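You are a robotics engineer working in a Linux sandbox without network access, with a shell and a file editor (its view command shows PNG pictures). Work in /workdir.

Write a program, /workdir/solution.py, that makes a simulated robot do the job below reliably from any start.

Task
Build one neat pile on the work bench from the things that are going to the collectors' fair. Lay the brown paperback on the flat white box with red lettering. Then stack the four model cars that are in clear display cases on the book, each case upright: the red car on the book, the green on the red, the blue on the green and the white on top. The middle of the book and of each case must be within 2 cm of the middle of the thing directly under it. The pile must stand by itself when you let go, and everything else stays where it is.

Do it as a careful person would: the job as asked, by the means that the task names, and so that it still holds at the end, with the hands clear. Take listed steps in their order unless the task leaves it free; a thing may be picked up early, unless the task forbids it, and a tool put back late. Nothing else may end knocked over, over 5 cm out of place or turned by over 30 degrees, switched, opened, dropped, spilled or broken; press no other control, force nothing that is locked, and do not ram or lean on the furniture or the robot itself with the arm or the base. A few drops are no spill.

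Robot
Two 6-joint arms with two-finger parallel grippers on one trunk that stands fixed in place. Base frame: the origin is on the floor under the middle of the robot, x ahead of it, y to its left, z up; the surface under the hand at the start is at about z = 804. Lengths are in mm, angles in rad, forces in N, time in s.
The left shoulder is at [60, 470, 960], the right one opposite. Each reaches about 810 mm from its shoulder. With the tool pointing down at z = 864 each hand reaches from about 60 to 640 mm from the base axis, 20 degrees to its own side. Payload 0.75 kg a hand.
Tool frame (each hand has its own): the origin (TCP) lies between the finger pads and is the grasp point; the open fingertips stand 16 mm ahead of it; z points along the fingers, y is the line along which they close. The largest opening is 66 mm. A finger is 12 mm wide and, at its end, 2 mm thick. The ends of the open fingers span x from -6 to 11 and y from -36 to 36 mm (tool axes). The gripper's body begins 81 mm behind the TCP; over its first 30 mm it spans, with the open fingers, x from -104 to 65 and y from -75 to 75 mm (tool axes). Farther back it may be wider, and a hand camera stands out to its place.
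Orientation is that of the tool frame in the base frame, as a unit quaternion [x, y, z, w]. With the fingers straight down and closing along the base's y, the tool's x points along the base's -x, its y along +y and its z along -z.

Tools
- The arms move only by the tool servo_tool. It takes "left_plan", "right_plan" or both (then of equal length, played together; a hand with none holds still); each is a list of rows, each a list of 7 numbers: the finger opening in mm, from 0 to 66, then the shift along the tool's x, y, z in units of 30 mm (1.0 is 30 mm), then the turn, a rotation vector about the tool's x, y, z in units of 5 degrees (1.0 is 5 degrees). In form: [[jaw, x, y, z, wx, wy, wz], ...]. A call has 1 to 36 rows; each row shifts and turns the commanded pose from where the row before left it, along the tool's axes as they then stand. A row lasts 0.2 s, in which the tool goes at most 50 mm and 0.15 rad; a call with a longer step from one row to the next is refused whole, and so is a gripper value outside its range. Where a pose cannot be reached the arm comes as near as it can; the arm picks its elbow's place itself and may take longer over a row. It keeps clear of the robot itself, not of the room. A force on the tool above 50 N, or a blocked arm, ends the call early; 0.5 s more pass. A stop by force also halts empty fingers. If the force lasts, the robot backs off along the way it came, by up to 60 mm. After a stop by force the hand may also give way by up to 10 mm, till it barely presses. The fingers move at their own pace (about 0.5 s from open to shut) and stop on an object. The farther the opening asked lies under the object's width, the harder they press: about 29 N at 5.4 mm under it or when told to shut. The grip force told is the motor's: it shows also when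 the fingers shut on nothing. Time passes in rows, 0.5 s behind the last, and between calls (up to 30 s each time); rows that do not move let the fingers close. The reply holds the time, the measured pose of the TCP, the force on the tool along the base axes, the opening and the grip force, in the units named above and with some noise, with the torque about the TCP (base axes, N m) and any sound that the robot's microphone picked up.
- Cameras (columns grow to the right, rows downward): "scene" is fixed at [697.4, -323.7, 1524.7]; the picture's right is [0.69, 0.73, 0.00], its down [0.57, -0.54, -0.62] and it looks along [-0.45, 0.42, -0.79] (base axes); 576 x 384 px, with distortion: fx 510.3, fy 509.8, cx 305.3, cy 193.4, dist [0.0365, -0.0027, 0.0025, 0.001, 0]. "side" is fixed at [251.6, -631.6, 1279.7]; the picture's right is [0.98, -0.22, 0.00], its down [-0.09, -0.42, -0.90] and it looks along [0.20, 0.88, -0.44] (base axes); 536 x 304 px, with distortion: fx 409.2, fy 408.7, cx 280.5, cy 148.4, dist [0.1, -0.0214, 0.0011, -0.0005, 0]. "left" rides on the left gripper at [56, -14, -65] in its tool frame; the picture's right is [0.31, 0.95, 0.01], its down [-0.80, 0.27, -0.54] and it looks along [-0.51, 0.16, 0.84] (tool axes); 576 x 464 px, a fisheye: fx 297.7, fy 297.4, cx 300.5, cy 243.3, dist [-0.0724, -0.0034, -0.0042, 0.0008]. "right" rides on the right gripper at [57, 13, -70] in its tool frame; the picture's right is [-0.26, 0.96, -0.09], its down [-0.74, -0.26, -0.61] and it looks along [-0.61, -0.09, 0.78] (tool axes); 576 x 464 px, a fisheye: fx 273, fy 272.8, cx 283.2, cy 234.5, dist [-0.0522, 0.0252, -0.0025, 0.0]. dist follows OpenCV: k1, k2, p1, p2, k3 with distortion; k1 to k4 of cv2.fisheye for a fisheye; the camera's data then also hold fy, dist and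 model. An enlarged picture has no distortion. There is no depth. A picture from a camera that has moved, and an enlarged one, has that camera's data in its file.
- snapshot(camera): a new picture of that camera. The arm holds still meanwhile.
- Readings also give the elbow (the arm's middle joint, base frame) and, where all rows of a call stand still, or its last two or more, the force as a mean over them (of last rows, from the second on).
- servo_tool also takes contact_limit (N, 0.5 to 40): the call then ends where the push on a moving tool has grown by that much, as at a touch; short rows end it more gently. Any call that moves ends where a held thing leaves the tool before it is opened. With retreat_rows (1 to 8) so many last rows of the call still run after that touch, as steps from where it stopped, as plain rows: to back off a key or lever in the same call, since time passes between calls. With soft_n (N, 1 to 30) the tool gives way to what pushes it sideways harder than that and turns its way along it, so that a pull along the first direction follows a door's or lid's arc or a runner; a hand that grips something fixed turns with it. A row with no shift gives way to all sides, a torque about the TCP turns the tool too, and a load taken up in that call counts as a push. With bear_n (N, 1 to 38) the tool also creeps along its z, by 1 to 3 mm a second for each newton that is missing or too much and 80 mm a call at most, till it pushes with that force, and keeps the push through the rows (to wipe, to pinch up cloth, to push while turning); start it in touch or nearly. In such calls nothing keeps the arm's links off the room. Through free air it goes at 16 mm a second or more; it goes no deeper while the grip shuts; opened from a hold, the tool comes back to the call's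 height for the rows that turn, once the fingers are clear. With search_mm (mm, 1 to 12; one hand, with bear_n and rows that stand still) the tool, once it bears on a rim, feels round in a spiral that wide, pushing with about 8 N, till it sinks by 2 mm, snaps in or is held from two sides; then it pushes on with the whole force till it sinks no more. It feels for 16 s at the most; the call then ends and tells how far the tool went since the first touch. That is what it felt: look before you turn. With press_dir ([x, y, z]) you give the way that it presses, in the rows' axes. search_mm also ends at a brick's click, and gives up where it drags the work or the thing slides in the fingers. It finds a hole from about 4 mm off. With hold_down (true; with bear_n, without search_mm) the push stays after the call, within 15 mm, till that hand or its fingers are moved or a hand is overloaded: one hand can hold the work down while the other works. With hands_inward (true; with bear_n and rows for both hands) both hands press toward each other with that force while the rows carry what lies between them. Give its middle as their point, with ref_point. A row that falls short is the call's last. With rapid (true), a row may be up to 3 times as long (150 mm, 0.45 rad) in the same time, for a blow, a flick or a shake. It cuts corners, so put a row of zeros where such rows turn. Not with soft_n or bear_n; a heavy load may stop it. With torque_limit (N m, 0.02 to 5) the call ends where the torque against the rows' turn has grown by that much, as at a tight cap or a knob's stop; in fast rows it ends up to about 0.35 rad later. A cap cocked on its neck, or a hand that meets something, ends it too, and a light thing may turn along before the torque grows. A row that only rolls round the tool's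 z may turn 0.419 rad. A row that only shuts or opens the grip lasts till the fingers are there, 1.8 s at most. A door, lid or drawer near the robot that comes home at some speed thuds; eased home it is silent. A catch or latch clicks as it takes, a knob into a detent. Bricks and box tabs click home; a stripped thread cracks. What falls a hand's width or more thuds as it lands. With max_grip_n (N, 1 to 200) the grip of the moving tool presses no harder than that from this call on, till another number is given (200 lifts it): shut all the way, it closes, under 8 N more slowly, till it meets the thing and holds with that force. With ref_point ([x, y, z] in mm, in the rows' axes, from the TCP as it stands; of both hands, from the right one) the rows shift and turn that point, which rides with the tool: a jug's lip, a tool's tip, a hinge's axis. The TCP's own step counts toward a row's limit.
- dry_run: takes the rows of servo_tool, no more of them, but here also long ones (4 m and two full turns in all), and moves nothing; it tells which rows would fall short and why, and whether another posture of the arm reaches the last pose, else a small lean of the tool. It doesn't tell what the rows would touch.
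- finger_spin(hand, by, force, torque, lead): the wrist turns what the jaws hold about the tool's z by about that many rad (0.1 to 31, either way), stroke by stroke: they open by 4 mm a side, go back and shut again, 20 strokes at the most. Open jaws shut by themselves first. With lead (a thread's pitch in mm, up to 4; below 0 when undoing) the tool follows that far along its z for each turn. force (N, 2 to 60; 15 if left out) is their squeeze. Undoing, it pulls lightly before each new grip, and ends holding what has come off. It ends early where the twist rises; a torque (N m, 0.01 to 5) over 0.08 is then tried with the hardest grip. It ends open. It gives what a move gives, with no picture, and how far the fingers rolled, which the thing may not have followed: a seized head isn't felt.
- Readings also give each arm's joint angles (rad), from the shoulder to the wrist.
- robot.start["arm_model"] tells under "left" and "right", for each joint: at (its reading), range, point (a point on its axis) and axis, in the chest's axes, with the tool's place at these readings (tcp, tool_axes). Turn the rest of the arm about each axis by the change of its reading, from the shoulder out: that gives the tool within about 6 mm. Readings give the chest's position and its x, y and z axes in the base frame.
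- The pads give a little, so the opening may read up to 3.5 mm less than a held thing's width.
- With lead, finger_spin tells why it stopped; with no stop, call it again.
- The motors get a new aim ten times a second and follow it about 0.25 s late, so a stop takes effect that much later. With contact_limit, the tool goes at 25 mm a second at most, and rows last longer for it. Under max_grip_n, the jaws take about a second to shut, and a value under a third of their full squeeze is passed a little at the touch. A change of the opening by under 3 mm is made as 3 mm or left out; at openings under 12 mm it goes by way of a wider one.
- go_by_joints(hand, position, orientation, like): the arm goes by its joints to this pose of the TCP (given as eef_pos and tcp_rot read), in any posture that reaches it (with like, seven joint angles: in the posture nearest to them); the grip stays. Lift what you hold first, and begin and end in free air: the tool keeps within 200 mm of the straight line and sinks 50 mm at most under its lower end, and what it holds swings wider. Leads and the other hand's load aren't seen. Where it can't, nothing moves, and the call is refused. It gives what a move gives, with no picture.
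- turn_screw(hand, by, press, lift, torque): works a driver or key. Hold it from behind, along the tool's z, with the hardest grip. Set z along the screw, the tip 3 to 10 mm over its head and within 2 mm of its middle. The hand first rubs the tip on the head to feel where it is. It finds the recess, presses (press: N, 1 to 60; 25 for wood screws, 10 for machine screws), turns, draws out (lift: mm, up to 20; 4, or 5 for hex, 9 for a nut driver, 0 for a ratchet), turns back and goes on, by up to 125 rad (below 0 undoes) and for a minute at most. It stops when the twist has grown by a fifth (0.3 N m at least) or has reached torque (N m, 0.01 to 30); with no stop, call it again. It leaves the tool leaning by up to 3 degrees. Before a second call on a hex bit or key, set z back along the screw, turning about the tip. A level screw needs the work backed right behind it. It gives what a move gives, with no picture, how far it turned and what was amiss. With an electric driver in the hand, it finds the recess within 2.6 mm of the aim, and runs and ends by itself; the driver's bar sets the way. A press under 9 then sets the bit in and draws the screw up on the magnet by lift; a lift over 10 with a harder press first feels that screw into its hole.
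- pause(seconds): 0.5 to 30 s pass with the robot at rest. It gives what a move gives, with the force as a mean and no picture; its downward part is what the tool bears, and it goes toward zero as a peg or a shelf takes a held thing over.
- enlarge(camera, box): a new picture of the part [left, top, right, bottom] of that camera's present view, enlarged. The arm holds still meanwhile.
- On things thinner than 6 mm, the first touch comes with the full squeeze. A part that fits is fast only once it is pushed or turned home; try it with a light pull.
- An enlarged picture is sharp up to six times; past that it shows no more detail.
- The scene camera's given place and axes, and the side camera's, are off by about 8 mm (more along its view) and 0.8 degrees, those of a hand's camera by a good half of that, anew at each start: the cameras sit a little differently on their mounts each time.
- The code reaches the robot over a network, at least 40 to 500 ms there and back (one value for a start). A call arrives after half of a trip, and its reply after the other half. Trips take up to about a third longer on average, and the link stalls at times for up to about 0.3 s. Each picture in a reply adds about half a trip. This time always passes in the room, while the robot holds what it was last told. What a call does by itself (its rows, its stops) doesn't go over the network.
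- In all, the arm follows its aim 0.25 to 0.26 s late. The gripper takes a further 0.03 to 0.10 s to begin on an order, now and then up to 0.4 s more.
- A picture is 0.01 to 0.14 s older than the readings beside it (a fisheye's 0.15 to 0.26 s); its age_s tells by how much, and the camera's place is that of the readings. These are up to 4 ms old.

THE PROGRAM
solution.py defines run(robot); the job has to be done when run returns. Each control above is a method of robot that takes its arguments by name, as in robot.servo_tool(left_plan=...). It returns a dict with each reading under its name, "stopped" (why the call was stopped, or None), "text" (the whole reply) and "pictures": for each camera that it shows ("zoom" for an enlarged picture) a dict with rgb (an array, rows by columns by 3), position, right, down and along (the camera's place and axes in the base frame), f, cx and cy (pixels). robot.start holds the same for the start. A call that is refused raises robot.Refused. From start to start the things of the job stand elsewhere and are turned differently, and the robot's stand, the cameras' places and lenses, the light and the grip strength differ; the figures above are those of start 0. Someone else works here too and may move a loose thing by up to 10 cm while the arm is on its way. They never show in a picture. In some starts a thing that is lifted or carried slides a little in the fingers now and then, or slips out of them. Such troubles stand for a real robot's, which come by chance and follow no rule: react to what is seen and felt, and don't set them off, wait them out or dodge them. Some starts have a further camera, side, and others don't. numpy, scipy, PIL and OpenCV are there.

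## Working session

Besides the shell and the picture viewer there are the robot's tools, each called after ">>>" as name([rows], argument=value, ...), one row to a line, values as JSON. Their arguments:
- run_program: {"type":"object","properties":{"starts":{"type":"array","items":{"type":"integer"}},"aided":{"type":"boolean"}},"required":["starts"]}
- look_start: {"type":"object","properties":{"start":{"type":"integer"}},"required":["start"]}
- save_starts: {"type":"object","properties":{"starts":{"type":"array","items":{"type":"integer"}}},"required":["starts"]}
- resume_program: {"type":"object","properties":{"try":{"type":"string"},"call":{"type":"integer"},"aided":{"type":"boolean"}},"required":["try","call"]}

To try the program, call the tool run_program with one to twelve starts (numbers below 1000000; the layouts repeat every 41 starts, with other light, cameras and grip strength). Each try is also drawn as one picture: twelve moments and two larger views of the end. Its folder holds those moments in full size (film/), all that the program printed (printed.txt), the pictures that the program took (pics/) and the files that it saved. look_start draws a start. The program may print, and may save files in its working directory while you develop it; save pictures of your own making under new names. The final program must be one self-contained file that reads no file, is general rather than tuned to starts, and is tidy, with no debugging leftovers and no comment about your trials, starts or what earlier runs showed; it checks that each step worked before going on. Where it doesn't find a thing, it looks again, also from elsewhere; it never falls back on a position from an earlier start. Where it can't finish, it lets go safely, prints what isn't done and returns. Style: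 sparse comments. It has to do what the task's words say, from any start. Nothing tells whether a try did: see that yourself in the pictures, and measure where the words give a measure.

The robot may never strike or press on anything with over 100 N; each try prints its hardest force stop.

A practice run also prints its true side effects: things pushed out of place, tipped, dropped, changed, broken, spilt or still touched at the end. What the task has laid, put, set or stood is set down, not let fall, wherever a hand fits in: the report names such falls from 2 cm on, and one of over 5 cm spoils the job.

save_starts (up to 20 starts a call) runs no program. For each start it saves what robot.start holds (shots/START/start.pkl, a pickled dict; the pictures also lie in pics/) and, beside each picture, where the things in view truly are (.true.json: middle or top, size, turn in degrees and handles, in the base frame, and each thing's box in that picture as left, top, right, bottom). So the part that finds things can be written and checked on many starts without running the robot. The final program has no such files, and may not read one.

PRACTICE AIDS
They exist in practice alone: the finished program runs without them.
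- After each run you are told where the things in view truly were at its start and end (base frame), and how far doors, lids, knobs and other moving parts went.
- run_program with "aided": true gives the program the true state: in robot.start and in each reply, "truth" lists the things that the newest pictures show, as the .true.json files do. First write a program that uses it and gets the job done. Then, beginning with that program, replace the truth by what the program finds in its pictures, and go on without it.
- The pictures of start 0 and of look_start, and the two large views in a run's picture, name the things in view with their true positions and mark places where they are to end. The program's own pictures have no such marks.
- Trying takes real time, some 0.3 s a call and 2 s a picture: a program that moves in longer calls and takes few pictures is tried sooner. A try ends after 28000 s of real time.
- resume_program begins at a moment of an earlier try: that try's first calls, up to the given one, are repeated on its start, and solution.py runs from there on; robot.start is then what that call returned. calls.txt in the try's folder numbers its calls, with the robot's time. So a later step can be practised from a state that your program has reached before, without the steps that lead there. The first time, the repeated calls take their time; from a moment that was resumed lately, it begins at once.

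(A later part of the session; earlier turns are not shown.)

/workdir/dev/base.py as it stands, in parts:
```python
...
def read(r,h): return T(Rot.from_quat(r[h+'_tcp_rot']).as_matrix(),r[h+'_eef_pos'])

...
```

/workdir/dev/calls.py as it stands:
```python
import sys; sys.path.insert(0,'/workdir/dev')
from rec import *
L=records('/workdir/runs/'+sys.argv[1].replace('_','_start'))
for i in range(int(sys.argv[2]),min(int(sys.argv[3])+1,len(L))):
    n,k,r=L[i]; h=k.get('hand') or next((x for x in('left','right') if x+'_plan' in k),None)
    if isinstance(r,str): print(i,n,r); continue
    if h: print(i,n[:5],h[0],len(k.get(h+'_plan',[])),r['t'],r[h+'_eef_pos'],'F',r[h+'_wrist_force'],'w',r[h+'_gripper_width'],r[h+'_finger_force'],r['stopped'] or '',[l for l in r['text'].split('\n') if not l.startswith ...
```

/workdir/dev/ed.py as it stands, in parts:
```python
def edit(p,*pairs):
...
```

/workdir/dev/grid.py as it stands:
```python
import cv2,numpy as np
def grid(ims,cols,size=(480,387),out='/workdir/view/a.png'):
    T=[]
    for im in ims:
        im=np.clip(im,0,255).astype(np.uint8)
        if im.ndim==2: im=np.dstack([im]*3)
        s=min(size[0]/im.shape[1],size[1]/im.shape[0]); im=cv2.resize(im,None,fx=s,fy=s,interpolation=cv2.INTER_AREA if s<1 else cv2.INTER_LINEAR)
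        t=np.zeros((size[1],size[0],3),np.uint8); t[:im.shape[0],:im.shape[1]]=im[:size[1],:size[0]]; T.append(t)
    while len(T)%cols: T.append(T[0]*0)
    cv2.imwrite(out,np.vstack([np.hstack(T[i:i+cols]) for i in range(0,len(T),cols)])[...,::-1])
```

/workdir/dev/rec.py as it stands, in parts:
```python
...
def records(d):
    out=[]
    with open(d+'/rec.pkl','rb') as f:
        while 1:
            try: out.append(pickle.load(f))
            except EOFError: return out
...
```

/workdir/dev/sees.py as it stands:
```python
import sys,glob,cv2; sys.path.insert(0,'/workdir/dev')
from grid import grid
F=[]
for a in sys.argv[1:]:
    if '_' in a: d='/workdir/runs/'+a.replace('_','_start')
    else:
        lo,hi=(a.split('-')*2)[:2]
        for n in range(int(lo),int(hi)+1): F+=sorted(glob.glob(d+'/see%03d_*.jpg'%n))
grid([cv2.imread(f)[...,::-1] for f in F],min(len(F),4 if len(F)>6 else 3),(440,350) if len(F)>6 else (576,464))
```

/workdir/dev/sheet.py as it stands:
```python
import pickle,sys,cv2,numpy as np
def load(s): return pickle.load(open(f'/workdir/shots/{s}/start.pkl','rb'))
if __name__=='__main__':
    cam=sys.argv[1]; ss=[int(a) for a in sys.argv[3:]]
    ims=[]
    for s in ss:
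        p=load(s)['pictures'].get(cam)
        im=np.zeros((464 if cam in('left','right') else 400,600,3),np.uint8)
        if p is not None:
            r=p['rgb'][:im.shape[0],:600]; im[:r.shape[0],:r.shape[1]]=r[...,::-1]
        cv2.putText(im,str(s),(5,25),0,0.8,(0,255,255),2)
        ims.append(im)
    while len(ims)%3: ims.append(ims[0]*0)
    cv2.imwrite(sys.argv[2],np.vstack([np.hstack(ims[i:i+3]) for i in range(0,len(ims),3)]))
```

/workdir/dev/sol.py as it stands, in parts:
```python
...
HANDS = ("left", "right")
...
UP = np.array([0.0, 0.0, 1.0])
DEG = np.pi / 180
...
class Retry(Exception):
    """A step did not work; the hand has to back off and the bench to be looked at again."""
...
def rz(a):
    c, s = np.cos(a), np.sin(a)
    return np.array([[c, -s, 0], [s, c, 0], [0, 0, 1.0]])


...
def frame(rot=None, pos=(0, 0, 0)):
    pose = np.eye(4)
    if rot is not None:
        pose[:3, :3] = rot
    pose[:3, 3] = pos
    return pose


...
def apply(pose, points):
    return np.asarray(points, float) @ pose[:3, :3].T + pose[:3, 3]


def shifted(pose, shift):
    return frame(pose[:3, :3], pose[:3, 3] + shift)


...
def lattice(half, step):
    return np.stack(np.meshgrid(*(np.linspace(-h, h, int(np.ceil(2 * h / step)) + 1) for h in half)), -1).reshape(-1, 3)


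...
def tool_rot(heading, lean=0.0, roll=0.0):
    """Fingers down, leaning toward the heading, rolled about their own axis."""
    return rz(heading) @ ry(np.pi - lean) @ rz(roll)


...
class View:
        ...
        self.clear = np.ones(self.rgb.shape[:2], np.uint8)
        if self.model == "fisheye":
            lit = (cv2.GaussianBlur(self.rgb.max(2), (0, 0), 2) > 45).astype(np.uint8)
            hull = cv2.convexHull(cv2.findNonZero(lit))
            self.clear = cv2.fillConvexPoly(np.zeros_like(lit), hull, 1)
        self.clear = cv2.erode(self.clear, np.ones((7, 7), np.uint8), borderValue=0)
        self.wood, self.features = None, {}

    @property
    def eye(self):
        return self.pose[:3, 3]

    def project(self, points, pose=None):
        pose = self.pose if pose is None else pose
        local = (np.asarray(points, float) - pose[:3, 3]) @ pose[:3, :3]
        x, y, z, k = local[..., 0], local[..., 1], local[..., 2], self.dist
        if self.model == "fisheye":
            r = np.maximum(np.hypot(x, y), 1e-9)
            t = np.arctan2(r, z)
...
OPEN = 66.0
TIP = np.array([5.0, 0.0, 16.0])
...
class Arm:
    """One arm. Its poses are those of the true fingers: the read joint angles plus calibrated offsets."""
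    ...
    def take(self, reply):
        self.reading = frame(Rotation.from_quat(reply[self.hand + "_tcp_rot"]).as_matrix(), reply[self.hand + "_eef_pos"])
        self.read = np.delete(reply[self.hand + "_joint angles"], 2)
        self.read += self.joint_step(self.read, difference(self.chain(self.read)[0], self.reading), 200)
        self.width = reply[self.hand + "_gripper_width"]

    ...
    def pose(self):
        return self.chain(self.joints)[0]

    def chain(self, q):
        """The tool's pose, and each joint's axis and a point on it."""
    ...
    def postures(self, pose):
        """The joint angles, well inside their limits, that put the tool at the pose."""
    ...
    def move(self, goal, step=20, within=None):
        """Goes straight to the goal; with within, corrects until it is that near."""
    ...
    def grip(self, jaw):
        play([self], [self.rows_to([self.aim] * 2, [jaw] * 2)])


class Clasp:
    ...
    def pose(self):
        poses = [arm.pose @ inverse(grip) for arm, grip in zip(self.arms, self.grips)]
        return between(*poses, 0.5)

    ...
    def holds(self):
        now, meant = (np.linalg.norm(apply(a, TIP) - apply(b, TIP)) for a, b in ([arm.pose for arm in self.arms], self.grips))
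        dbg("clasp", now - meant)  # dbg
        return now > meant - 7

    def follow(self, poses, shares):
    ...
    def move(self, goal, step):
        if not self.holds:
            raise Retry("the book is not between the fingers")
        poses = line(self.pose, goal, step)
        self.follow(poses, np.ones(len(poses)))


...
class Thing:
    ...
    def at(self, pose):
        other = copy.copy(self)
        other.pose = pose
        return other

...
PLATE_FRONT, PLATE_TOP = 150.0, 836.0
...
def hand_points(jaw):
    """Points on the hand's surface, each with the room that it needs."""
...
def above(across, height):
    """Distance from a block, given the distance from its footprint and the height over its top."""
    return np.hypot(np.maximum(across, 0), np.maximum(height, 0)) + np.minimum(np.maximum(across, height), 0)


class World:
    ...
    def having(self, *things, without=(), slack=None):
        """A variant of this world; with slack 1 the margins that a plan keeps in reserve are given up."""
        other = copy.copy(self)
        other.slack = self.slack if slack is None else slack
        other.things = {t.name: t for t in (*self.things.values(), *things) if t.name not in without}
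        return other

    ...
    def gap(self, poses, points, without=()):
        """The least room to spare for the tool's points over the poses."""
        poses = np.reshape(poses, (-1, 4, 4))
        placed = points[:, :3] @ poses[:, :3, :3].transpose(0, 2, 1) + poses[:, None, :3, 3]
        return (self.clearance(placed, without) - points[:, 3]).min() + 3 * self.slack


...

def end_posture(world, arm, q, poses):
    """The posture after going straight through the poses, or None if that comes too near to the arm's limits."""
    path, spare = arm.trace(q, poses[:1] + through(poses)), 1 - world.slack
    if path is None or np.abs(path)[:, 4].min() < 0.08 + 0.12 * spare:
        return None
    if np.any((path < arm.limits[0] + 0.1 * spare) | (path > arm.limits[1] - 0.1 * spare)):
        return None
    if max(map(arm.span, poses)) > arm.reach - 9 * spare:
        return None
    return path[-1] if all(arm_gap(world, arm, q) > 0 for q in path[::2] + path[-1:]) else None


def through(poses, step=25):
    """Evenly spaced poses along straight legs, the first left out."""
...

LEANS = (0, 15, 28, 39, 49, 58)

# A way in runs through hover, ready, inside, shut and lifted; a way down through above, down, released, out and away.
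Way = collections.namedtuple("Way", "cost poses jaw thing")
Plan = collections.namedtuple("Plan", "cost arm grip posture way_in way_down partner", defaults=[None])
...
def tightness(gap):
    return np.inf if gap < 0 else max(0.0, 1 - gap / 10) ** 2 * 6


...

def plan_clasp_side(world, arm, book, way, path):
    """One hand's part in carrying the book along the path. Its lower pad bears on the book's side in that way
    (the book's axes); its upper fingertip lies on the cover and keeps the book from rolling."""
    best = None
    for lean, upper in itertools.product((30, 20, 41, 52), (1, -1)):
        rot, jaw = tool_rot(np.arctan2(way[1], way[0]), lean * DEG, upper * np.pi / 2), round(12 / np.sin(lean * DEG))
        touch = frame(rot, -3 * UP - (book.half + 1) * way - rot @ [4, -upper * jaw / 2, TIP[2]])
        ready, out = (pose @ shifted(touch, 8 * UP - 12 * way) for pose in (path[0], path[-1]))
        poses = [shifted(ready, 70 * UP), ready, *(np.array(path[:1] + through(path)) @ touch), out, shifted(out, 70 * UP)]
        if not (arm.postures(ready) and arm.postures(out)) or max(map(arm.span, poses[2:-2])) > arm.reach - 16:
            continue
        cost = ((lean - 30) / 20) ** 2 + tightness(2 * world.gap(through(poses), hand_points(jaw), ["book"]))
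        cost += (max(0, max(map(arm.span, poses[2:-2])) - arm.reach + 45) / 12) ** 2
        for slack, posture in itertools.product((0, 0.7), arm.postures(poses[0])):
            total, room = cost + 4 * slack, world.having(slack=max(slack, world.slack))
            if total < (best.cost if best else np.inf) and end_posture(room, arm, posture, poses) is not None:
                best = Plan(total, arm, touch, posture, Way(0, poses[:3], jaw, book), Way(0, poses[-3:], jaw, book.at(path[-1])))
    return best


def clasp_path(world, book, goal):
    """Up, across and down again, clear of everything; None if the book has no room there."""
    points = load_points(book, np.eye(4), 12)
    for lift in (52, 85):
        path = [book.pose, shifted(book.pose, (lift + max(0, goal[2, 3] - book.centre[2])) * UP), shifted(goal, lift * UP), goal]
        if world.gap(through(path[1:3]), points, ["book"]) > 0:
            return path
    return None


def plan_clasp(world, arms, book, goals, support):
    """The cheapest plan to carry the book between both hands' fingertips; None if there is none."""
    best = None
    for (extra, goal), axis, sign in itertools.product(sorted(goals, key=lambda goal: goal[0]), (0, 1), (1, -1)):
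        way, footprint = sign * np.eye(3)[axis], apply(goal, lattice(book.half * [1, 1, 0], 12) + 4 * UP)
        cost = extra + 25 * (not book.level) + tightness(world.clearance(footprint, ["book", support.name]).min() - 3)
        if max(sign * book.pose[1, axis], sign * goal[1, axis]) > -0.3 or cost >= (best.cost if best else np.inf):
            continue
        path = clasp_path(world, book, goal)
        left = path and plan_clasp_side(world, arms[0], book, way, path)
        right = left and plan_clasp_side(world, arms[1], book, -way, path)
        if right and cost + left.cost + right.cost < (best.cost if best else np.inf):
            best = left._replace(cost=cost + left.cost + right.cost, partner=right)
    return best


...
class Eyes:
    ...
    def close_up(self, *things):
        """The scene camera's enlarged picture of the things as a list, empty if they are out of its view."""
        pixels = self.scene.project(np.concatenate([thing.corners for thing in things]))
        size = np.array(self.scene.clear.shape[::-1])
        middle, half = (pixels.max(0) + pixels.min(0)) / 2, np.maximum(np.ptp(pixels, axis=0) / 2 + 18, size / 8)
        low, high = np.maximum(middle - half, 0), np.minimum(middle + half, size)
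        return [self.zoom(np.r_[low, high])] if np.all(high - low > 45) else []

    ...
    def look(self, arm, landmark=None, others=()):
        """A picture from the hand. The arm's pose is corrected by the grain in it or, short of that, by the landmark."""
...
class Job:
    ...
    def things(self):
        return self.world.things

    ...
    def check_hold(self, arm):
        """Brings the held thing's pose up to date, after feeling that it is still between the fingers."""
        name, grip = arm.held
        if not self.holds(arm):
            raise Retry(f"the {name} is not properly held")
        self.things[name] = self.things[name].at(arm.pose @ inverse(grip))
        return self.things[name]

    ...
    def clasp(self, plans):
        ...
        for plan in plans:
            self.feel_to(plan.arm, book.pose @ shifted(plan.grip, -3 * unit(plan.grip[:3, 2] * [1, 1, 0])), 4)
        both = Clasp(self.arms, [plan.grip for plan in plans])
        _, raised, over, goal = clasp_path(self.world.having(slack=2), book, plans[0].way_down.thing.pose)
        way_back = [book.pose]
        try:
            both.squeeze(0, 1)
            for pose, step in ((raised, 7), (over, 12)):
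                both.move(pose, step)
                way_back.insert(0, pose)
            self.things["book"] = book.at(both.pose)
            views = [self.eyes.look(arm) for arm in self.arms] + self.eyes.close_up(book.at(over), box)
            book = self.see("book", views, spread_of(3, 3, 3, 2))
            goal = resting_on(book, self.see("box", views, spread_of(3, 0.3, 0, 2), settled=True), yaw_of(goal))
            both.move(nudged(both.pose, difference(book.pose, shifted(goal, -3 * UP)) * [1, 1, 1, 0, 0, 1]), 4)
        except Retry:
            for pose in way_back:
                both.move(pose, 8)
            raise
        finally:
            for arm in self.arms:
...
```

View /workdir/view/a.png

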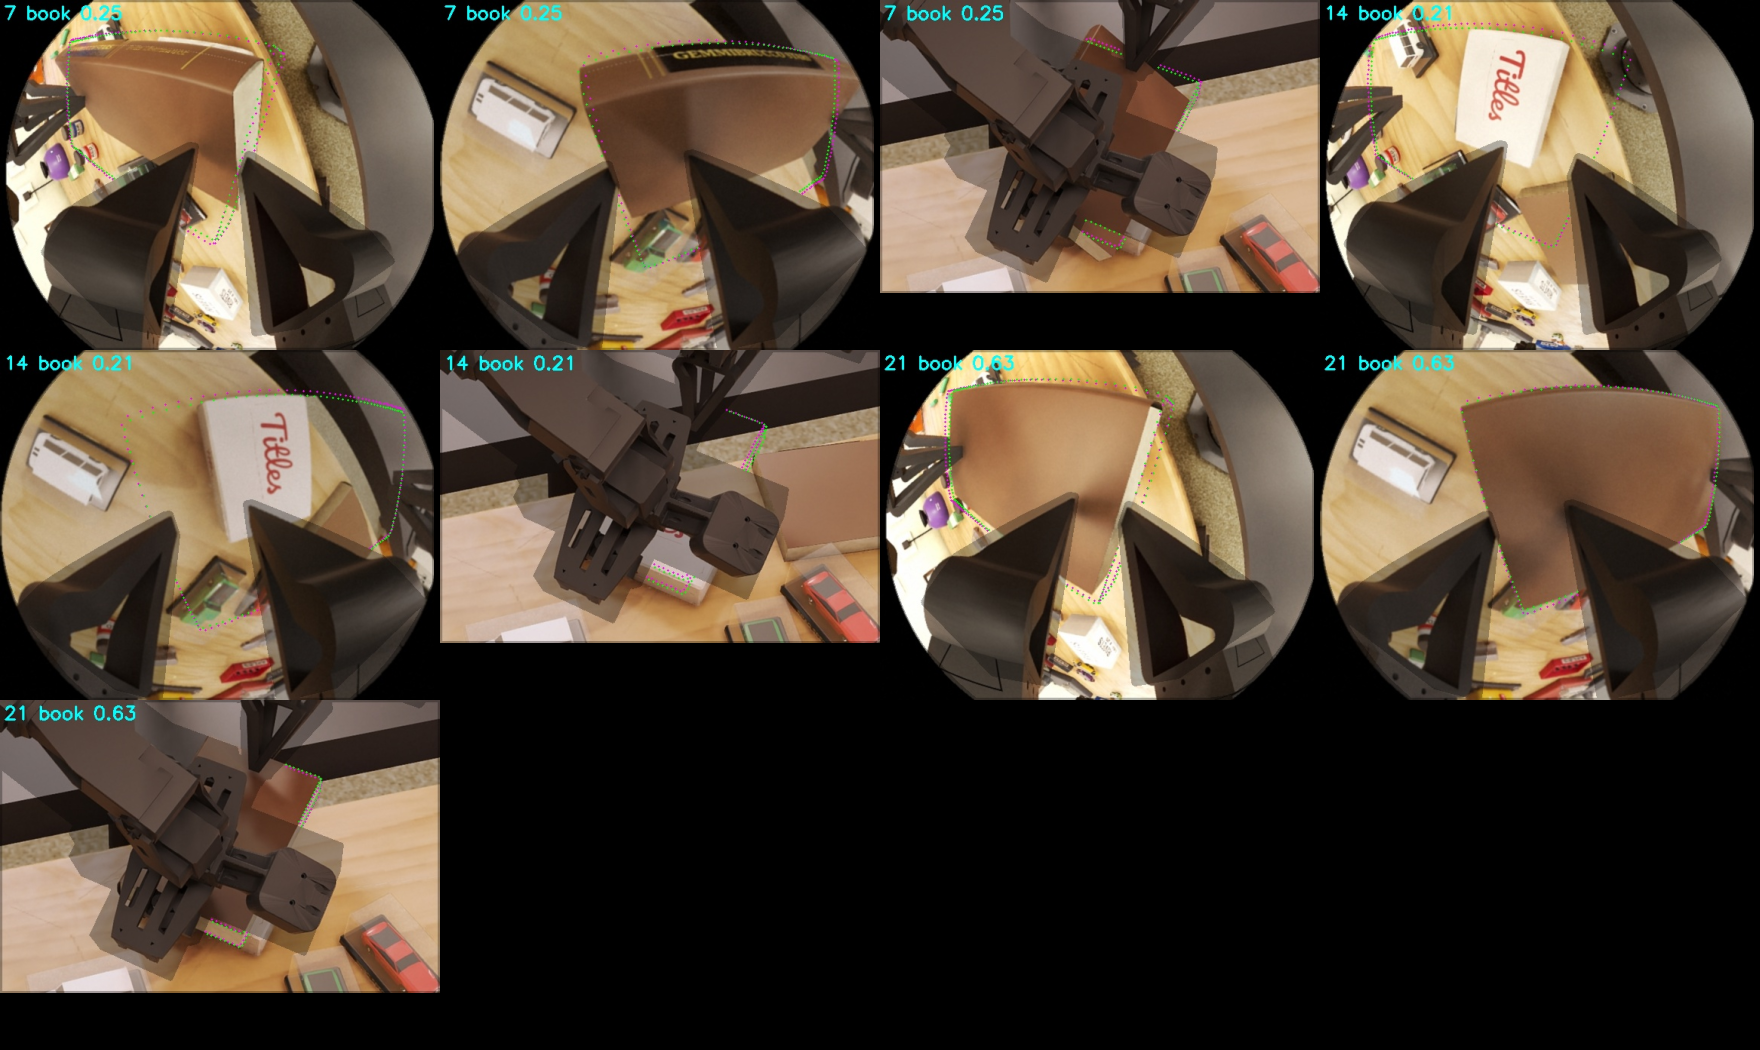

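```bash
cd /workdir && ls dev; cat dev/stub.py dev/stub_book.py; cat dev/replay.py; cat dev/rec.py; cat runs/024_start57/printed.txt | tail -5
```

```text
__pycache__
base.py
cache.py
calls.py
dbg.py
ed.py
end.py
final.py
grid.py
lg.sh
ortho.py
plot.py
rec.py
reg0.pkl
reg23.pkl
reg33.pkl
replay.py
sees.py
sheet.py
sol.py
sol018.py
sol023.py
stub.py
stub_book.py
t_clasp.py
t_clasp2.py
t_col.py
t_comp.py
t_dbg.py
t_dbg2.py
t_dbg3.py
t_det.py
t_finger.py
t_free.py
t_gather.py
t_j.py
t_looks.py
t_map.py
t_maps.py
t_model.py
t_obj.py
t_plan.py
t_plan2.py
t_poses.py
t_reg.py
t_sag.py
t_sag2.py
t_sag3.py
t_stiff.py
t_views.py
truth.py
import sys; sys.path.insert(0,'/workdir/dev')
import sol
from rec import Recorder
def run(robot):
    robot=sol.DBG['robot']=Recorder(robot)
    sol.run(robot)
import sys; sys.path.insert(0,'/workdir/dev')
import sol
from rec import Recorder
step=sol.Job.step
def short(self):
    if sol.pile_count(self.things)>=2 and sol.offset_on(self.things['book'],self.things['box'])<11: return True
    return step(self)
sol.Job.step=short; sol.MOST_TROUBLES=4
def run(robot):
    robot=sol.DBG['robot']=Recorder(robot)
    sol.run(robot)
import sys,os,pickle; sys.path.insert(0,'/workdir/dev')
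import sol
from sol import *
from rec import *
def rundir(a): return '/workdir/runs/'+a.replace('_','_start')
def upto(a,n):
    r=Replay(rundir(a)); r.log=r.log[:n+1]; os.makedirs('/workdir/runs/000_start0',exist_ok=True); DBG.update(robot=r,dir='/workdir/runs/000_start0')
    job=Job(r)
    try: job.work()
    except End as e: print('END',r.n,e)
    return job
import pickle,cv2,numpy as np,atexit
def pack(r):
    r=dict(r)
    if r.get('pictures'): r['pictures']={k:{**p,'rgb':cv2.imencode('.png',p['rgb'])[1]} for k,p in r['pictures'].items()}
    return r
def unpack(r):
    r=dict(r)
    if r.get('pictures'): r['pictures']={k:{**p,'rgb':cv2.imdecode(p['rgb'],1)} for k,p in r['pictures'].items()}
    return r
class Recorder:
    def __init__(s,robot):
        s.r=robot; s.start=robot.start; s.Refused=robot.Refused; s.f=open('rec.pkl','wb'); s.put('start',{},robot.start); s.last=robot.start; s.n=0; s.t=0
    def put(s,n,k,r): pickle.dump((n,k,pack(r) if isinstance(r,dict) else r),s.f); s.f.flush()
    def __getattr__(s,n):
        def call(**k):
            try: r=getattr(s.r,n)(**k)
            except s.Refused as e: s.put(n,k,str(e)); s.n+=1; raise
            s.put(n,k,r); s.last=r; s.n+=1; s.t=r.get('t',s.t); return r
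        return call
def records(d):
    out=[]
    with open(d+'/rec.pkl','rb') as f:
        while 1:
            try: out.append(pickle.load(f))
            except EOFError: return out
class End(BaseException): pass
class Replay:
    class Refused(Exception): pass
    def __init__(s,d): s.log=records(d); s.start=s.last=unpack(s.log[0][2]); s.n=0; s.t=0
    def __getattr__(s,n):
        def call(**k):
            s.n+=1
            if s.n>=len(s.log): raise End('end of log')
            m,kk,r=s.log[s.n]
            if m!=n: raise End(f'call {s.n}: logged {m}, asked {n}')
            if isinstance(r,str): raise s.Refused(r)
            s.last=unpack(r); s.t=r.get('t',s.t); return s.last
        return call
class Hybrid:
    """Replays an earlier try's log up to call n, then talks to the live robot."""
    def __init__(s,d,n,robot): s.old=Replay(d); s.upto=n; s.live=robot; s.start=s.old.start; s.Refused=s.old.Refused=robot.Refused
    def __getattr__(s,n): return getattr(s.old if s.old.n<s.upto else s.live,n)
the book is not where it should be
the book is not between the fingers
the book is not between the fingers
```

```bash
cd /workdir && cut -c1-150 runs/024_start1/log.txt | sed -n 1,40p; python dev/calls.py 024_1 147 160;  python dev/calls.py 024_1 217 230
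```

```text
[44 67s] PLAN book left c15.3(1.6 4.9) tip[-21. -37.   0.] head -30>-98 pitch 17>25 jaw66 [488.9 134.7 836.5] > [334.  123.  832.3] -158
[51 98s] see#1 book share 0.89 [171, 223] moved [ 0.3 -0.   0.1] [-0.1  0.4  0.2] at [489.2 134.7 836.6]
[54 102s] see#2 book share 0.84 [180] moved [-0.2  0.7  0.1] [-0.2  0.4 -0.3] at [488.9 135.4 836.6]
[57 107s] see#3 book share 0.87 [210] moved [-0.8 -0.2 -0. ] [-0.3 -0.1 -0. ] at [488.2 135.1 836.6]
[61 113s] feel [-0.2  0.4 -0. ]
[62 115s] feel [-0.7  0.6 -0.3]
[64 117s] see#4 book share 0.92 [172] moved [ 0.9  0.5 -1. ] [-0.1 -0.1  0.2] at [489.  135.6 835.6]
[66 121s] grip 22.3
[67 125s] lifted 21.7
[70 126s] see#5 book share 0.82 [129, 209] moved [-0.8 -0.6 -0.4] [ 1.2  0.5 -0.8] at [487.6 133.5 910.1]
[73 134s] landmark 0.97 [-0.5 -0.5 -1. ]
[74 134s] see#6 book share 0.93 [132, 172] moved [1.1 0.7 0.4] [ 0.2  0.  -0.6] at [355.3 120.3 893.8]
[74 134s] see#7 box share 0.96 [157, 95] moved [ 0.2 -0.1 -0.1] [0.  0.  0.1] at [340.2 108.1 806.2]
[77 141s] down [-0.1  1.  -1.9]
[88 159s] see#8 book share 0.78 [213, 178, 196] moved [ 2.7 -3.1 -0.7] [-0.2 -0.4 -0.3] at [336.  121.6 831.5]
[88 159s] see#9 box share 0.92 [35, 0, 74] moved [-0.1  0.8 -0.8] [ 0.  0. -0.] at [340.1 108.9 805.3]
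[147 246s] survey white [ 432.3 -166.8  814.5] blue [ 387.4 -309.5  814.4] green [571.2 -72.3 814.3] red [502.   -5.3 814.6] book [336.  122.4 830.7] 
[147 246s] PLAN book right c7.9(0.8 6.0) tip[75. 43.  0.] head 52>52 pitch 18>19 jaw66 [336.  122.4 830.7] > [340.2 108.2 832.1] -158
[153 260s] see#10 book share 0.75 [223, 196] moved [-0.2  1.2 -0.8] [ 0.1 -0.3 -0.4] at [335.8 123.6 829.9]
[156 265s] see#11 book share 0.98 [179] moved [2.8 1.7 0.1] [-0.4  0.4 -0.2] at [338.5 125.3 830. ]
[157 267s] RETRY the right hand is held up
[217 355s] survey white [ 432.3 -166.8  814.5] blue [ 387.5 -309.5  814.5] green [571.2 -72.4 814.5] red [502.   -5.1 814.1] book [335.9 122.1 831.2] 
[217 355s] PLAN book right c8.2(1.5 6.4) tip[69. 40.  0.] head 52>52 pitch 18>19 jaw66 [335.9 122.1 831.2] > [340.1 108.2 832.4] -158
[223 369s] see#12 book share 0.77 [186, 196] moved [ 0.7 -1.4  1. ] [-0.4  0.3  0. ] at [336.7 120.7 832.2]
[226 374s] see#13 book share 0.79 [213] moved [ 4.5  2.4 -1.8] [-0.3  0.8 -2.4] at [341.2 123.2 830.4]
[227 377s] RETRY the right hand is held up
[287 464s] survey white [ 432.3 -166.7  814.6] blue [ 387.5 -309.5  814.5] green [571.2 -72.3 814.5] red [501.9  -5.2 814.6] book [335.9 122.1 831.3] 
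[287 464s] PLAN book left c9.8(1.6 6.8) tip[ -0. -44.   0.] head -68>-68 pitch 25>25 jaw66 [335.9 122.1 831.3] > [338.  113.8 832.8] -158
[293 478s] see#14 book share 0.92 [170, 196] moved [ 0.3  0.3 -0.3] [-0.  -0.1 -0. ] at [336.3 122.3 831. ]
[296 483s] see#15 book share 0.92 [193] moved [ 1.8  0.1 -1.2] [0.7 0.  0.1] at [338.1 122.5 829.8]
[299 488s] see#16 book share 0.93 [163] moved [-0.3 -0.9  0.3] [ 0.   0.1 -0.1] at [337.8 121.5 830. ]
[304 495s] feel [0.  0.  0.3]
[306 497s] see#17 book share 0.80 [155] moved [ 0.4  0.4 -0.3] [-0.   0.1  0.5] at [338.3 122.  829.7]
[308 501s] grip 21.7
[309 502s] lifted 21.7
[312 504s] see#18 book share 0.80 [108, 185] moved [-3.6  1.4  1.2] [-0.1 -0.6 -0.3] at [336.1 116.4 850.7]
[315 508s] landmark 0.77 [-0.1  3.2 -1.2]
[316 508s] see#19 book share 0.89 [135, 186] moved [ 7.2 -2.8 -3.1] [-0.5 -0.7  0.3] at [336.9 114.7 852.1]
[316 508s] see#20 book share 0.90 [135, 186] moved [-0.  0. -0.] [-0. -0.  0.] at [336.9 114.7 852.1]
[316 508s] see#21 box share 0.91 [54, 75] moved [-1.2 -0.4 -0.2] [-0.  -0.   0.7] at [339.1 107.8 806.5]
147 go_by r 0 245.8 [242.7, -480.4, 1102.8] F [8.9, 1.2, 6.1] w 66.0 0.1  
148 go_by r 0 254.6 [363.6, -285.7, 1036.4] F [2.3, -0.4, 7.0] w 66.0 0.0  
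149 go_by r 0 256.6 [338.9, -81.7, 987.0] F [3.7, -0.3, 6.8] w 66.0 0.0  
150 go_by r 0 258.5 [232.6, 19.6, 939.7] F [2.3, 3.3, 5.9] w 66.0 0.0  
154 servo r 5 263.3 [232.9, 27.1, 896.1] F [-1.5, -11.4, 6.1] w 66.0 0.1  
157 servo r 6 267.2 [238.5, 32.0, 875.2] F [-2.6, -10.6, 6.3] w 66.0 0.0  
158 servo r 14 270.9 [229.1, 12.8, 964.6] F [3.8, 8.9, -7.5] w 66.0 0.1  
159 go_by r 0 272.9 [328.1, -82.5, 1005.5] F [-1.1, 0.8, -9.4] w 66.0 0.1  
160 go_by r 0 274.8 [356.3, -282.5, 1043.5] F [-0.6, 1.5, -9.0] w 66.0 0.1  
217 go_by r 0 354.6 [242.5, -480.1, 1102.8] F [8.7, 1.0, 6.4] w 66.0 0.0  
218 go_by r 0 363.9 [362.6, -279.8, 1037.1] F [2.0, 0.4, 7.9] w 66.0 0.0  
219 go_by r 0 365.9 [333.7, -73.5, 989.0] F [1.6, 1.0, 6.9] w 66.0 0.0  
220 go_by r 0 368.0 [225.2, 25.4, 939.4] F [3.1, 2.9, 5.6] w 66.0 0.1  
224 servo r 5 372.7 [227.3, 30.6, 899.7] F [-3.8, -11.0, 5.6] w 66.0 0.0  
227 servo r 6 376.8 [229.7, 37.7, 878.6] F [-1.0, -11.3, 6.0] w 66.0 0.0  
228 servo r 14 380.5 [219.7, 17.1, 965.4] F [5.2, 13.3, -6.0] w 66.0 0.1  
229 go_by r 0 382.5 [324.7, -80.0, 1006.2] F [0.5, 1.6, -7.8] w 66.0 0.0  
230 go_by r 0 384.5 [355.9, -281.8, 1043.8] F [0.3, 0.6, -8.5] w 66.0 0.1  
```

```bash
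cd /workdir && cat > /tmp/a.py <<'E'
import sys,pickle; sys.path.insert(0,'/workdir/dev')
from sol import *
from rec import *
L=records('/workdir/runs/024_start1')
world,arms=pickle.load(open('/workdir/runs/024_start1/w1.pk','rb'))
arm=arms[1]
np.set_printoptions(precision=2)
for i in (150,154,157,220,224,227):
    n,k,r=L[i]; arm.take(r); pose,ax,pts=arm.chain(arm.read)
    print(i,n,r['right_joint angles'],'wrist',pts[3].round(),'elbow',pts[2].round(),'stopped',r['stopped'])
    if 'right_plan' in k: print('   asked',pose[:3,:3]@np.array(k['right_plan']).sum(0)[1:4]*30)
    print('   ',[l for l in r['text'].split('\n') if not l.startswith(('left','right_','chest','t:'))])
print(world.bench.level)
E
python /tmp/a.py; ls runs/024_start1/film | head -20; python dev/sees.py 024_1 10 12
```

```text
150 go_by_joints [1.367, 0.288, 0.0, 2.142, 0.649, -0.614, 1.051] wrist [ 129. -139. 1003.] elbow [  89. -330. 1231.] stopped None
    []
154 servo_tool [1.37, 0.429, 0.0, 2.124, 0.56, -0.724, 1.161] wrist [ 129. -131.  958.] elbow [  96. -294. 1208.] stopped None
   asked [  0.6   11.69 -38.32]
    ["right joints allow a turn about the tool's z of: [1.047, -4.014]"]
157 servo_tool [1.353, 0.497, 0.0, 2.1, 0.501, -0.749, 1.22] wrist [ 136. -127.  939.] elbow [ 102. -279. 1195.] stopped None
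   asked [ 13.91   9.19 -46.69]
    ["right hand out of reach, approached as far as the arm can: row 4 (row 4: the arm would meet the robot's body; short by 10.0 mm and 0.0 rad)", "right joints allow a turn about the tool's z of: [0.0, -2.443]"]
220 go_by_joints [1.391, 0.3, 0.0, 2.124, 0.689, -0.623, -2.122] wrist [ 121. -133. 1003.] elbow [  86. -327. 1229.] stopped None
    []
224 servo_tool [1.377, 0.414, 0.0, 2.117, 0.567, -0.686, -2.009] wrist [ 127. -129.  965.] elbow [  94. -298. 1211.] stopped None
   asked [  5.48   8.23 -34.77]
    ["right joints allow a turn about the tool's z of: [4.363, -1.047]"]
227 servo_tool [1.375, 0.485, 0.0, 2.082, 0.555, -0.707, -1.981] wrist [ 129. -121.  946.] elbow [  97. -281. 1198.] stopped None
   asked [  3.29  14.18 -44.74]
    ["right hand out of reach, approached as far as the arm can: row 4 (row 4: the arm would meet the robot's body; short by 12.0 mm and 0.017 rad)", "right joints allow a turn about the tool's z of: [4.189, -0.524]"]
790.950907049121
00_0s.png
01_24s.png
02_48s.png
03_90s.png
04_115s.png
05_151s.png
06_177s.png
07_222s.png
08_286s.png
09_364s.png
10_452s.png
11_540s.png
```

View /workdir/start0/pics/000_side.png

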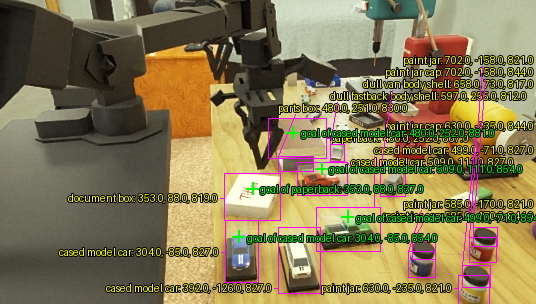

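```bash
cd /workdir && cat > /tmp/a.py <<'E'
import sys,pickle,glob,os,re; sys.path.insert(0,'/workdir/dev')
from sol import *
from rec import *
np.set_printoptions(precision=2)
low=[]
class R: pass
for d in sorted(glob.glob('/workdir/runs/0*')):
    if not os.path.exists(d+'/rec.pkl'): continue
    try: L=records(d)
    except Exception: continue
    r0=R(); r0.start=L[0][2]
    if 'arm_model' not in r0.start: continue
    arms=[Arm(r0,h) for h in HANDS]
    for i,(n,k,r) in enumerate(L):
        if isinstance(r,str):
            print(d[-12:],i,n,'REF',r[:150]); continue
        if n not in('servo_tool','go_by_joints'): continue
        for arm in arms:
            if k.get('hand')!=arm.hand and arm.hand+'_plan' not in k: continue
            arm.take(r); pose,ax,pts=arm.chain(arm.read)
            m=[l for l in r['text'].split('\n') if l.startswith(arm.hand) and 'out of reach' in l]
            if m: print(d[-12:],i,arm.hand,'wrist',pts[3].round(),'tcp',pose[:3,3].round(),m[0].split('(')[1][:90])
            elif pts[3][0]<200 and pts[3][2]<975: low.append((d[-12:],i,arm.hand,pts[3].round(),pose[:3,3].round()))
for l in sorted(low,key=lambda l:l[3][2]+max(0,l[3][0]-150))[:25]: print(*l)
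E
python /tmp/a.py | tail -60; cat shots/0/pics/*scene.true.json | python -c "
import json,sys
d=json.load(sys.stdin); print(type(d), list(d)[:5] if isinstance(d,dict) else len(d))"
```

```text
/011_start33 139 left wrist [ 346.  138. 1110.] tcp [345.  44. 934.] row 1: the arm can't take that pose from this posture; short by 0.0 mm and 0.07 rad)
/021_start10 80 left wrist [145. -46. 933.] tcp [288.  62. 846.] row 9: the arm would meet the robot's body; short by 4.0 mm and 0.0 rad)
s/024_start1 157 right wrist [ 136. -127.  939.] tcp [238.  32. 875.] row 4: the arm would meet the robot's body; short by 10.0 mm and 0.0 rad)
s/024_start1 227 right wrist [ 129. -121.  946.] tcp [230.  38. 879.] row 4: the arm would meet the robot's body; short by 12.0 mm and 0.017 rad)
/021_start13 130 left [148. -46. 889.] [319.  53. 855.]
/023_start22 125 left [132. 266. 897.] [330. 269. 874.]
/022_start22 57 left [132. 256. 899.] [330. 257. 875.]
/023_start22 132 left [141. 268. 899.] [339. 272. 873.]
/022_start22 63 left [142. 255. 900.] [340. 257. 875.]
/023_start21 76 left [130. -16. 900.] [327. -24. 871.]
/023_start22 131 left [131. 266. 900.] [329. 269. 876.]
/021_start13 129 left [149. -44. 901.] [319.  55. 867.]
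/023_start22 128 left [132. 265. 901.] [330. 268. 876.]
/022_start22 60 left [131. 253. 902.] [329. 256. 876.]
/022_start22 62 left [132. 253. 902.] [330. 256. 878.]
/023_start22 130 left [130. 266. 902.] [329. 267. 878.]
/021_start10 76 left [157. -36. 896.] [314.  81. 856.]
/022_start22 61 left [131. 253. 903.] [330. 254. 879.]
/023_start22 129 left [131. 264. 903.] [329. 266. 878.]
/023_start21 79 left [140. -14. 904.] [332. -22. 851.]
/013_start11 70 left [127. -43. 906.] [297.  49. 857.]
/023_start22 133 left [158. 267. 900.] [356. 270. 874.]
/021_start10 75 left [155. -35. 904.] [312.  82. 866.]
/022_start22 64 left [159. 254. 901.] [357. 257. 876.]
/023_start21 78 left [141. -15. 910.] [333. -24. 858.]
/023_start21 75 left [128. -14. 911.] [326. -23. 884.]
s/013_start5 73 left [119. -64. 912.] [306. -10. 868.]
/023_start21 77 left [141. -16. 912.] [334. -26. 861.]
/023_start21 74 left [128. -15. 913.] [325. -25. 884.]
<class 'dict'> ['time_s', 'things']
```

```bash
cd /workdir && cat > /tmp/a.py <<'E'
import sys,pickle,glob,os,re; sys.path.insert(0,'/workdir/dev')
from sol import *
from rec import *
np.set_printoptions(precision=2)
low=[]
class R: pass
for d in sorted(glob.glob('/workdir/runs/0*')):
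    if not os.path.exists(d+'/rec.pkl'): continue
    try: L=records(d)
    except Exception: continue
    r0=R(); r0.start=L[0][2]
    if 'arm_model' not in r0.start: continue
    arms=[Arm(r0,h) for h in HANDS]
    for i,(n,k,r) in enumerate(L):
        if isinstance(r,str) or n not in('servo_tool','go_by_joints'): continue
        for arm in arms:
            if k.get('hand')!=arm.hand and arm.hand+'_plan' not in k: continue
            arm.take(r); pose,ax,pts=arm.chain(arm.read)
            P=apply(pose,hand_points(OPEN)[:,:3]); g=above(P[:,0]-150,P[:,2]-836); j=g.argmin()
            m=[l for l in r['text'].split('\n') if l.startswith(arm.hand) and 'out of reach' in l]
            low.append((round(g[j]),d[-12:],i,arm.hand,P[j].round(),hand_points(OPEN)[j].round(),'GUARD' if m else ''))
low.sort(key=lambda l:l[0])
for l in low[:14]+[l for l in low[14:] if l[-1]]: print(*l)
E
python /tmp/a.py | tail -60
```

```text
5 s/024_start1 227 right [155. -51. 838.] [-23.  75. -94.   6.] GUARD
8 s/024_start1 157 right [158. -67. 837.] [  21.  -75. -108.    7.] GUARD
8 /024_start40 81 left [151. -24. 844.] [-23. -75. -81.   6.] 
9 /024_start40 80 left [158.  31. 842.] [ 21. -75. -81.   6.] 
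11 /023_start21 80 left [161. -34. 817.] [  21.   75. -108.    7.] 
13 /022_start28 225 right [147.  89. 849.] [-104.   26. -106.    7.] 
13 /024_start40 77 left [158.  32. 846.] [ 21. -75. -81.   6.] 
13 /024_start40 78 left [159.  30. 846.] [ 21. -75. -81.   6.] 
13 /024_start40 79 left [159.  31. 845.] [ 21. -75. -81.   6.] 
14 /021_start13 130 left [148. -14. 850.] [  32.  -32. -177.    9.] 
16 s/013_start5 78 left [157. -31. 850.] [ 21. -75. -94.   6.] 
17 /021_start10 76 left [153.  90. 853.] [-104.   26. -121.    7.] 
17 s/021_start7 81 right [150.  83. 853.] [-104.   26. -106.    7.] 
18 s/021_start7 78 right [148.  79. 854.] [-104.   26. -106.    7.] 
20 /021_start10 80 left [170.   2. 825.] [ -23.   75. -108.    7.] GUARD
177 /011_start33 139 left [305.  53. 922.] [ 13. -40.   7.   2.] GUARD
```

```bash
cd /workdir && cp -r src /tmp/src_024 && cp dev/sol.py dev/sol024.py && cat dev/ed.py && grep -n "def tool_rot" -A6 src/a_geom.py && cat > /tmp/e.py <<'E'
import sys; sys.path.insert(0,'/workdir/dev')
from ed import edit
edit('g_plan.py',
('def plan_clasp_side(','def clasp_path(','''def plan_clasp_side(world, arm, book, way, path):
    """One hand's part in carrying the book along the path: it pushes that way (the book's axes),
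    with a corner of the book wedged between its pads."""
    best, gate = None, np.sign(way) * (CLASP_JAW / 2 * np.abs(way[[1, 0, 2]]) - book.half)
    for lean, roll in itertools.product((30, 41, 52), (0, np.pi)):
        rot = tool_rot(np.arctan2(way[1], way[0]), lean * DEG, roll)
        touch = frame(rot, gate + UP - rot @ (TIP + [6 * np.sign(rot[:, 0] @ way), 0, 0]))
        ready, out = (pose @ shifted(touch, 8 * UP - 14 * way) for pose in (path[0], path[-1]))
        poses = [shifted(ready, 70 * UP), ready, *(np.array(path[:1] + through(path)) @ touch), out, shifted(out, 70 * UP)]
        if not (arm.postures(ready) and arm.postures(out)) or max(map(arm.span, poses[2:-2])) > arm.reach - 16:
            continue
        cost = ((lean - 30) / 20) ** 2 + tightness(2 * world.gap(through(poses), hand_points(CLASP_JAW), ["book"]))
        cost += (max(0, max(map(arm.span, poses[2:-2])) - arm.reach + 45) / 12) ** 2
        for slack, posture in itertools.product((0, 0.7), arm.postures(poses[0])):
            total, room = cost + 4 * slack, world.having(slack=max(slack, world.slack))
            if total < (best.cost if best else np.inf) and end_posture(room, arm, posture, poses) is not None:
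                best = Plan(total, arm, touch, posture, Way(0, poses[:3], CLASP_JAW, book), Way(0, poses[-3:], CLASP_JAW, book.at(path[-1])))
    return best


'''),
('''    for (extra, goal), axis, sign in itertools.product(sorted(goals, key=lambda goal: goal[0]), (0, 1), (1, -1)):
        way, footprint = sign * np.eye(3)[axis], apply(goal, lattice(book.half * [1, 1, 0], 12) + 4 * UP)''',
'''    for (extra, goal), heading in itertools.product(sorted(goals, key=lambda goal: goal[0]), CLASP_HEADINGS):
        way, footprint = rz(heading * DEG)[:, 0], apply(goal, lattice(book.half * [1, 1, 0], 12) + 4 * UP)'''),
('max(sign * book.pose[1, axis], sign * goal[1, axis]) > -0.3','max(book.pose[1, :3] @ way, goal[1, :3] @ way) > -0.3'),
('LEANS = (0, 15, 28, 39, 49, 58)\n','LEANS = (0, 15, 28, 39, 49, 58)\nCLASP_JAW, CLASP_HEADINGS = 52.0, (35, 145, -35, -145)\n'))
edit('f_world.py',
('''    return path[-1] if all(''','''    if min(plate_gap(arm, q) for q in path) < 5 + 8 * spare:
        return None
    return path[-1] if all('''),
('def end_posture(','''def plate_gap(arm, q):
    """The hand's distance from the robot's plate, as the arm's own guard reckons it."""
    x, _, z = apply(arm.chain(q - arm.calibrated)[0], hand_points(OPEN)[:, :3]).T
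    return above(x - PLATE_FRONT, z - PLATE_TOP).min()


def end_posture('''))
edit('d_arm.py',
('''    @property
    def holds(self):
''','''    def check_hold(self):
'''),
('''        return now > meant - 7
''','''        if now < meant - 10:
            raise Retry("the book is not between the fingers")
'''),
('''        if not self.holds:
            raise Retry("the book is not between the fingers")
        poses = line''','''        poses = line'''))
edit('i_job.py',
('''                both.move(pose, step)
                way_back.insert(0, pose)
            self.things["book"] = book.at(both.pose)
            views = [self.eyes.look(arm) for arm in self.arms] + self.eyes.close_up(book.at(over), box)
''','''                both.check_hold()
                both.move(pose, step)
                way_back.insert(0, pose)
            self.things["book"], offsets = book.at(both.pose), [arm.offset.copy() for arm in self.arms]
            views = [self.eyes.look(arm) for arm in self.arms] + self.eyes.close_up(book.at(over), box)
            self.arms[0].offset, self.arms[1].offset = offsets
'''))
E
python /tmp/e.py && ./build.sh && cat dev/t_plan.py && cp runs/024_start57/w1.pk cache/world57.pk && OMP_NUM_THREADS=1 python dev/t_plan.py 57 16 52
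```

```text
def edit(p,*pairs):
    p='/workdir/src/'+p; s=open(p).read()
    for x in pairs:
        if len(x)==3:
            a=s.index(x[0]); b=s.index(x[1],a+1) if x[1] else len(s); s=s[:a]+x[2]+s[b:]; continue
        assert s.count(x[0])==1,(p,x[0],s.count(x[0]))
        s=s.replace(*x)
    open(p,'w').write(s)
111:def tool_rot(heading, lean=0.0, roll=0.0):
112-    """Fingers down, leaning toward the heading, rolled about their own axis."""
113-    return rz(heading) @ ry(np.pi - lean) @ rz(roll)
114-
115-
116-def least_squares(residuals, x, scale, rounds=6):
117-    """Gauss-Newton; residuals(x) gives (rows weighted robustly, plain rows). Returns x and its covariance."""
import sys,time,pickle; sys.path.insert(0,'/workdir/dev')
from sol import *
from sheet import load
class R: pass
def arms_of(s):
    r=R(); r.start=load(s); return [Arm(r,h) for h in HANDS]
def show(p):
    if p is None: return 'NONE'
    t=p.way_down.thing
    if p.grip is None: return 'push %s c%.1f %s'%(p.arm.hand[0],p.cost,(t.centre-p.way_in.thing.centre)[:2].round())
    if p.partner: return 'CLASP c%.1f %s y%.0f'%(p.cost,[(abs(apply(q.grip,TIP))[:2].argmax().item(),round(np.arccos(-q.grip[2,2])/DEG),int(q.way_in.jaw)) for q in (p,p.partner)],wrap(yaw_of(t.pose)/DEG,180))
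    w=p.way_in.poses[2]; d=p.way_down.poses[2]; P=lambda w:-np.arcsin(np.clip(w[2,2],-1,1))/DEG
    return '%s %s c%.0f(%.0f %.0f) %s p%.0f>%.0f%s z%.0f y%.0f'%(t.name,p.arm.hand[0],p.cost,p.way_in.cost,p.way_down.cost,apply(p.grip,TIP).round().astype(int)[:2],P(w),P(d),'' if p.way_in.jaw==66 else ' j%d'%p.way_in.jaw,t.centre[2],wrap(yaw_of(t.pose)/DEG,180))
def simulate(W,arms):
    out=[]
    for _ in range(14):
        if pile_count(W.things)==6: break
        t=time.time(); p=next_plan(W,arms,True); out.append(show(p)+(' %.0fs'%(time.time()-t) if time.time()-t>3 else ''))
        if p is None: break
        if joint_route(W,p.arm,posture_at(p.arm,*PARK),p.posture) is None: out.append('NOROUTE')
        W=W.having(p.way_down.thing)
    return ' | '.join(out)
if __name__=='__main__':
  for s in map(int,sys.argv[1:]):
    W=pickle.load(open(f'/workdir/cache/world{s}.pk','rb')); print(s,'box y%.0f'%wrap(yaw_of(W.things['box'].pose)/DEG,180),simulate(W,arms_of(s%41)),flush=True)Traceback (most recent call last):
  File "/workdir/dev/t_plan.py", line 25, in <module>
    W=pickle.load(open(f'/workdir/cache/world{s}.pk','rb')); print(s,'box y%.0f'%wrap(yaw_of(W.things['box'].pose)/DEG,180),simulate(W,arms_of(s%41)),flush=True)
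                                                                                             ^^^^^^^^
AttributeError: 'tuple' object has no attribute 'things'
```

```bash
cd /workdir && python - <<'E'
p='/workdir/dev/t_plan.py'; s=open(p).read()
s=s.replace("'rb')); print(s,","'rb')); W=W[0] if isinstance(W,tuple) else W; print(s,")
s=s.replace("(abs(apply(q.grip,TIP))[:2].argmax().item(),round(np.arccos(-q.grip[2,2])/DEG),int(q.way_in.jaw))","(*apply(q.grip,TIP)[:2].round().astype(int).tolist(),round(np.arccos(-q.grip[2,2])/DEG))")
open(p,'w').write(s)
E
OMP_NUM_THREADS=1 python dev/t_plan.py 57 16 52
```

```text
57 box y48 red l c2(0 1) [14  0] p90>90 z820 y-45 | green l c1(0 0) [-2  0] p62>62 z820 y-90 | push l c1.6 [-24.   6.] | CLASP c0.8 [(79, 38, 30), (-79, -38, 30)] y48 | red l c0(0 0) [-1  0] p75>75 z872 y48 | green r c1(0 0) [2 0] p62>62 z919 y48 | blue r c0(0 0) [0 0] p90>90 z966 y48 | white r c0(0 0) [1 0] p75>75 z1013 y48
16 box y48 red l c24(16 2) [27  0] p75>75 j57 z824 y0 4s | green r c1(0 0) [-2  0] p62>62 z824 y90 | CLASP c4.3 [(79, 38, 30), (-79, -38, 30)] y48 | red l c0(0 0) [-1  0] p75>75 z875 y48 | green r c1(0 0) [-2  0] p62>62 z922 y48 | blue r c0(0 0) [0 0] p90>90 z969 y48 | white r c0(0 0) [1 0] p75>75 z1016 y48
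52 box y-50 NONE 4s
```

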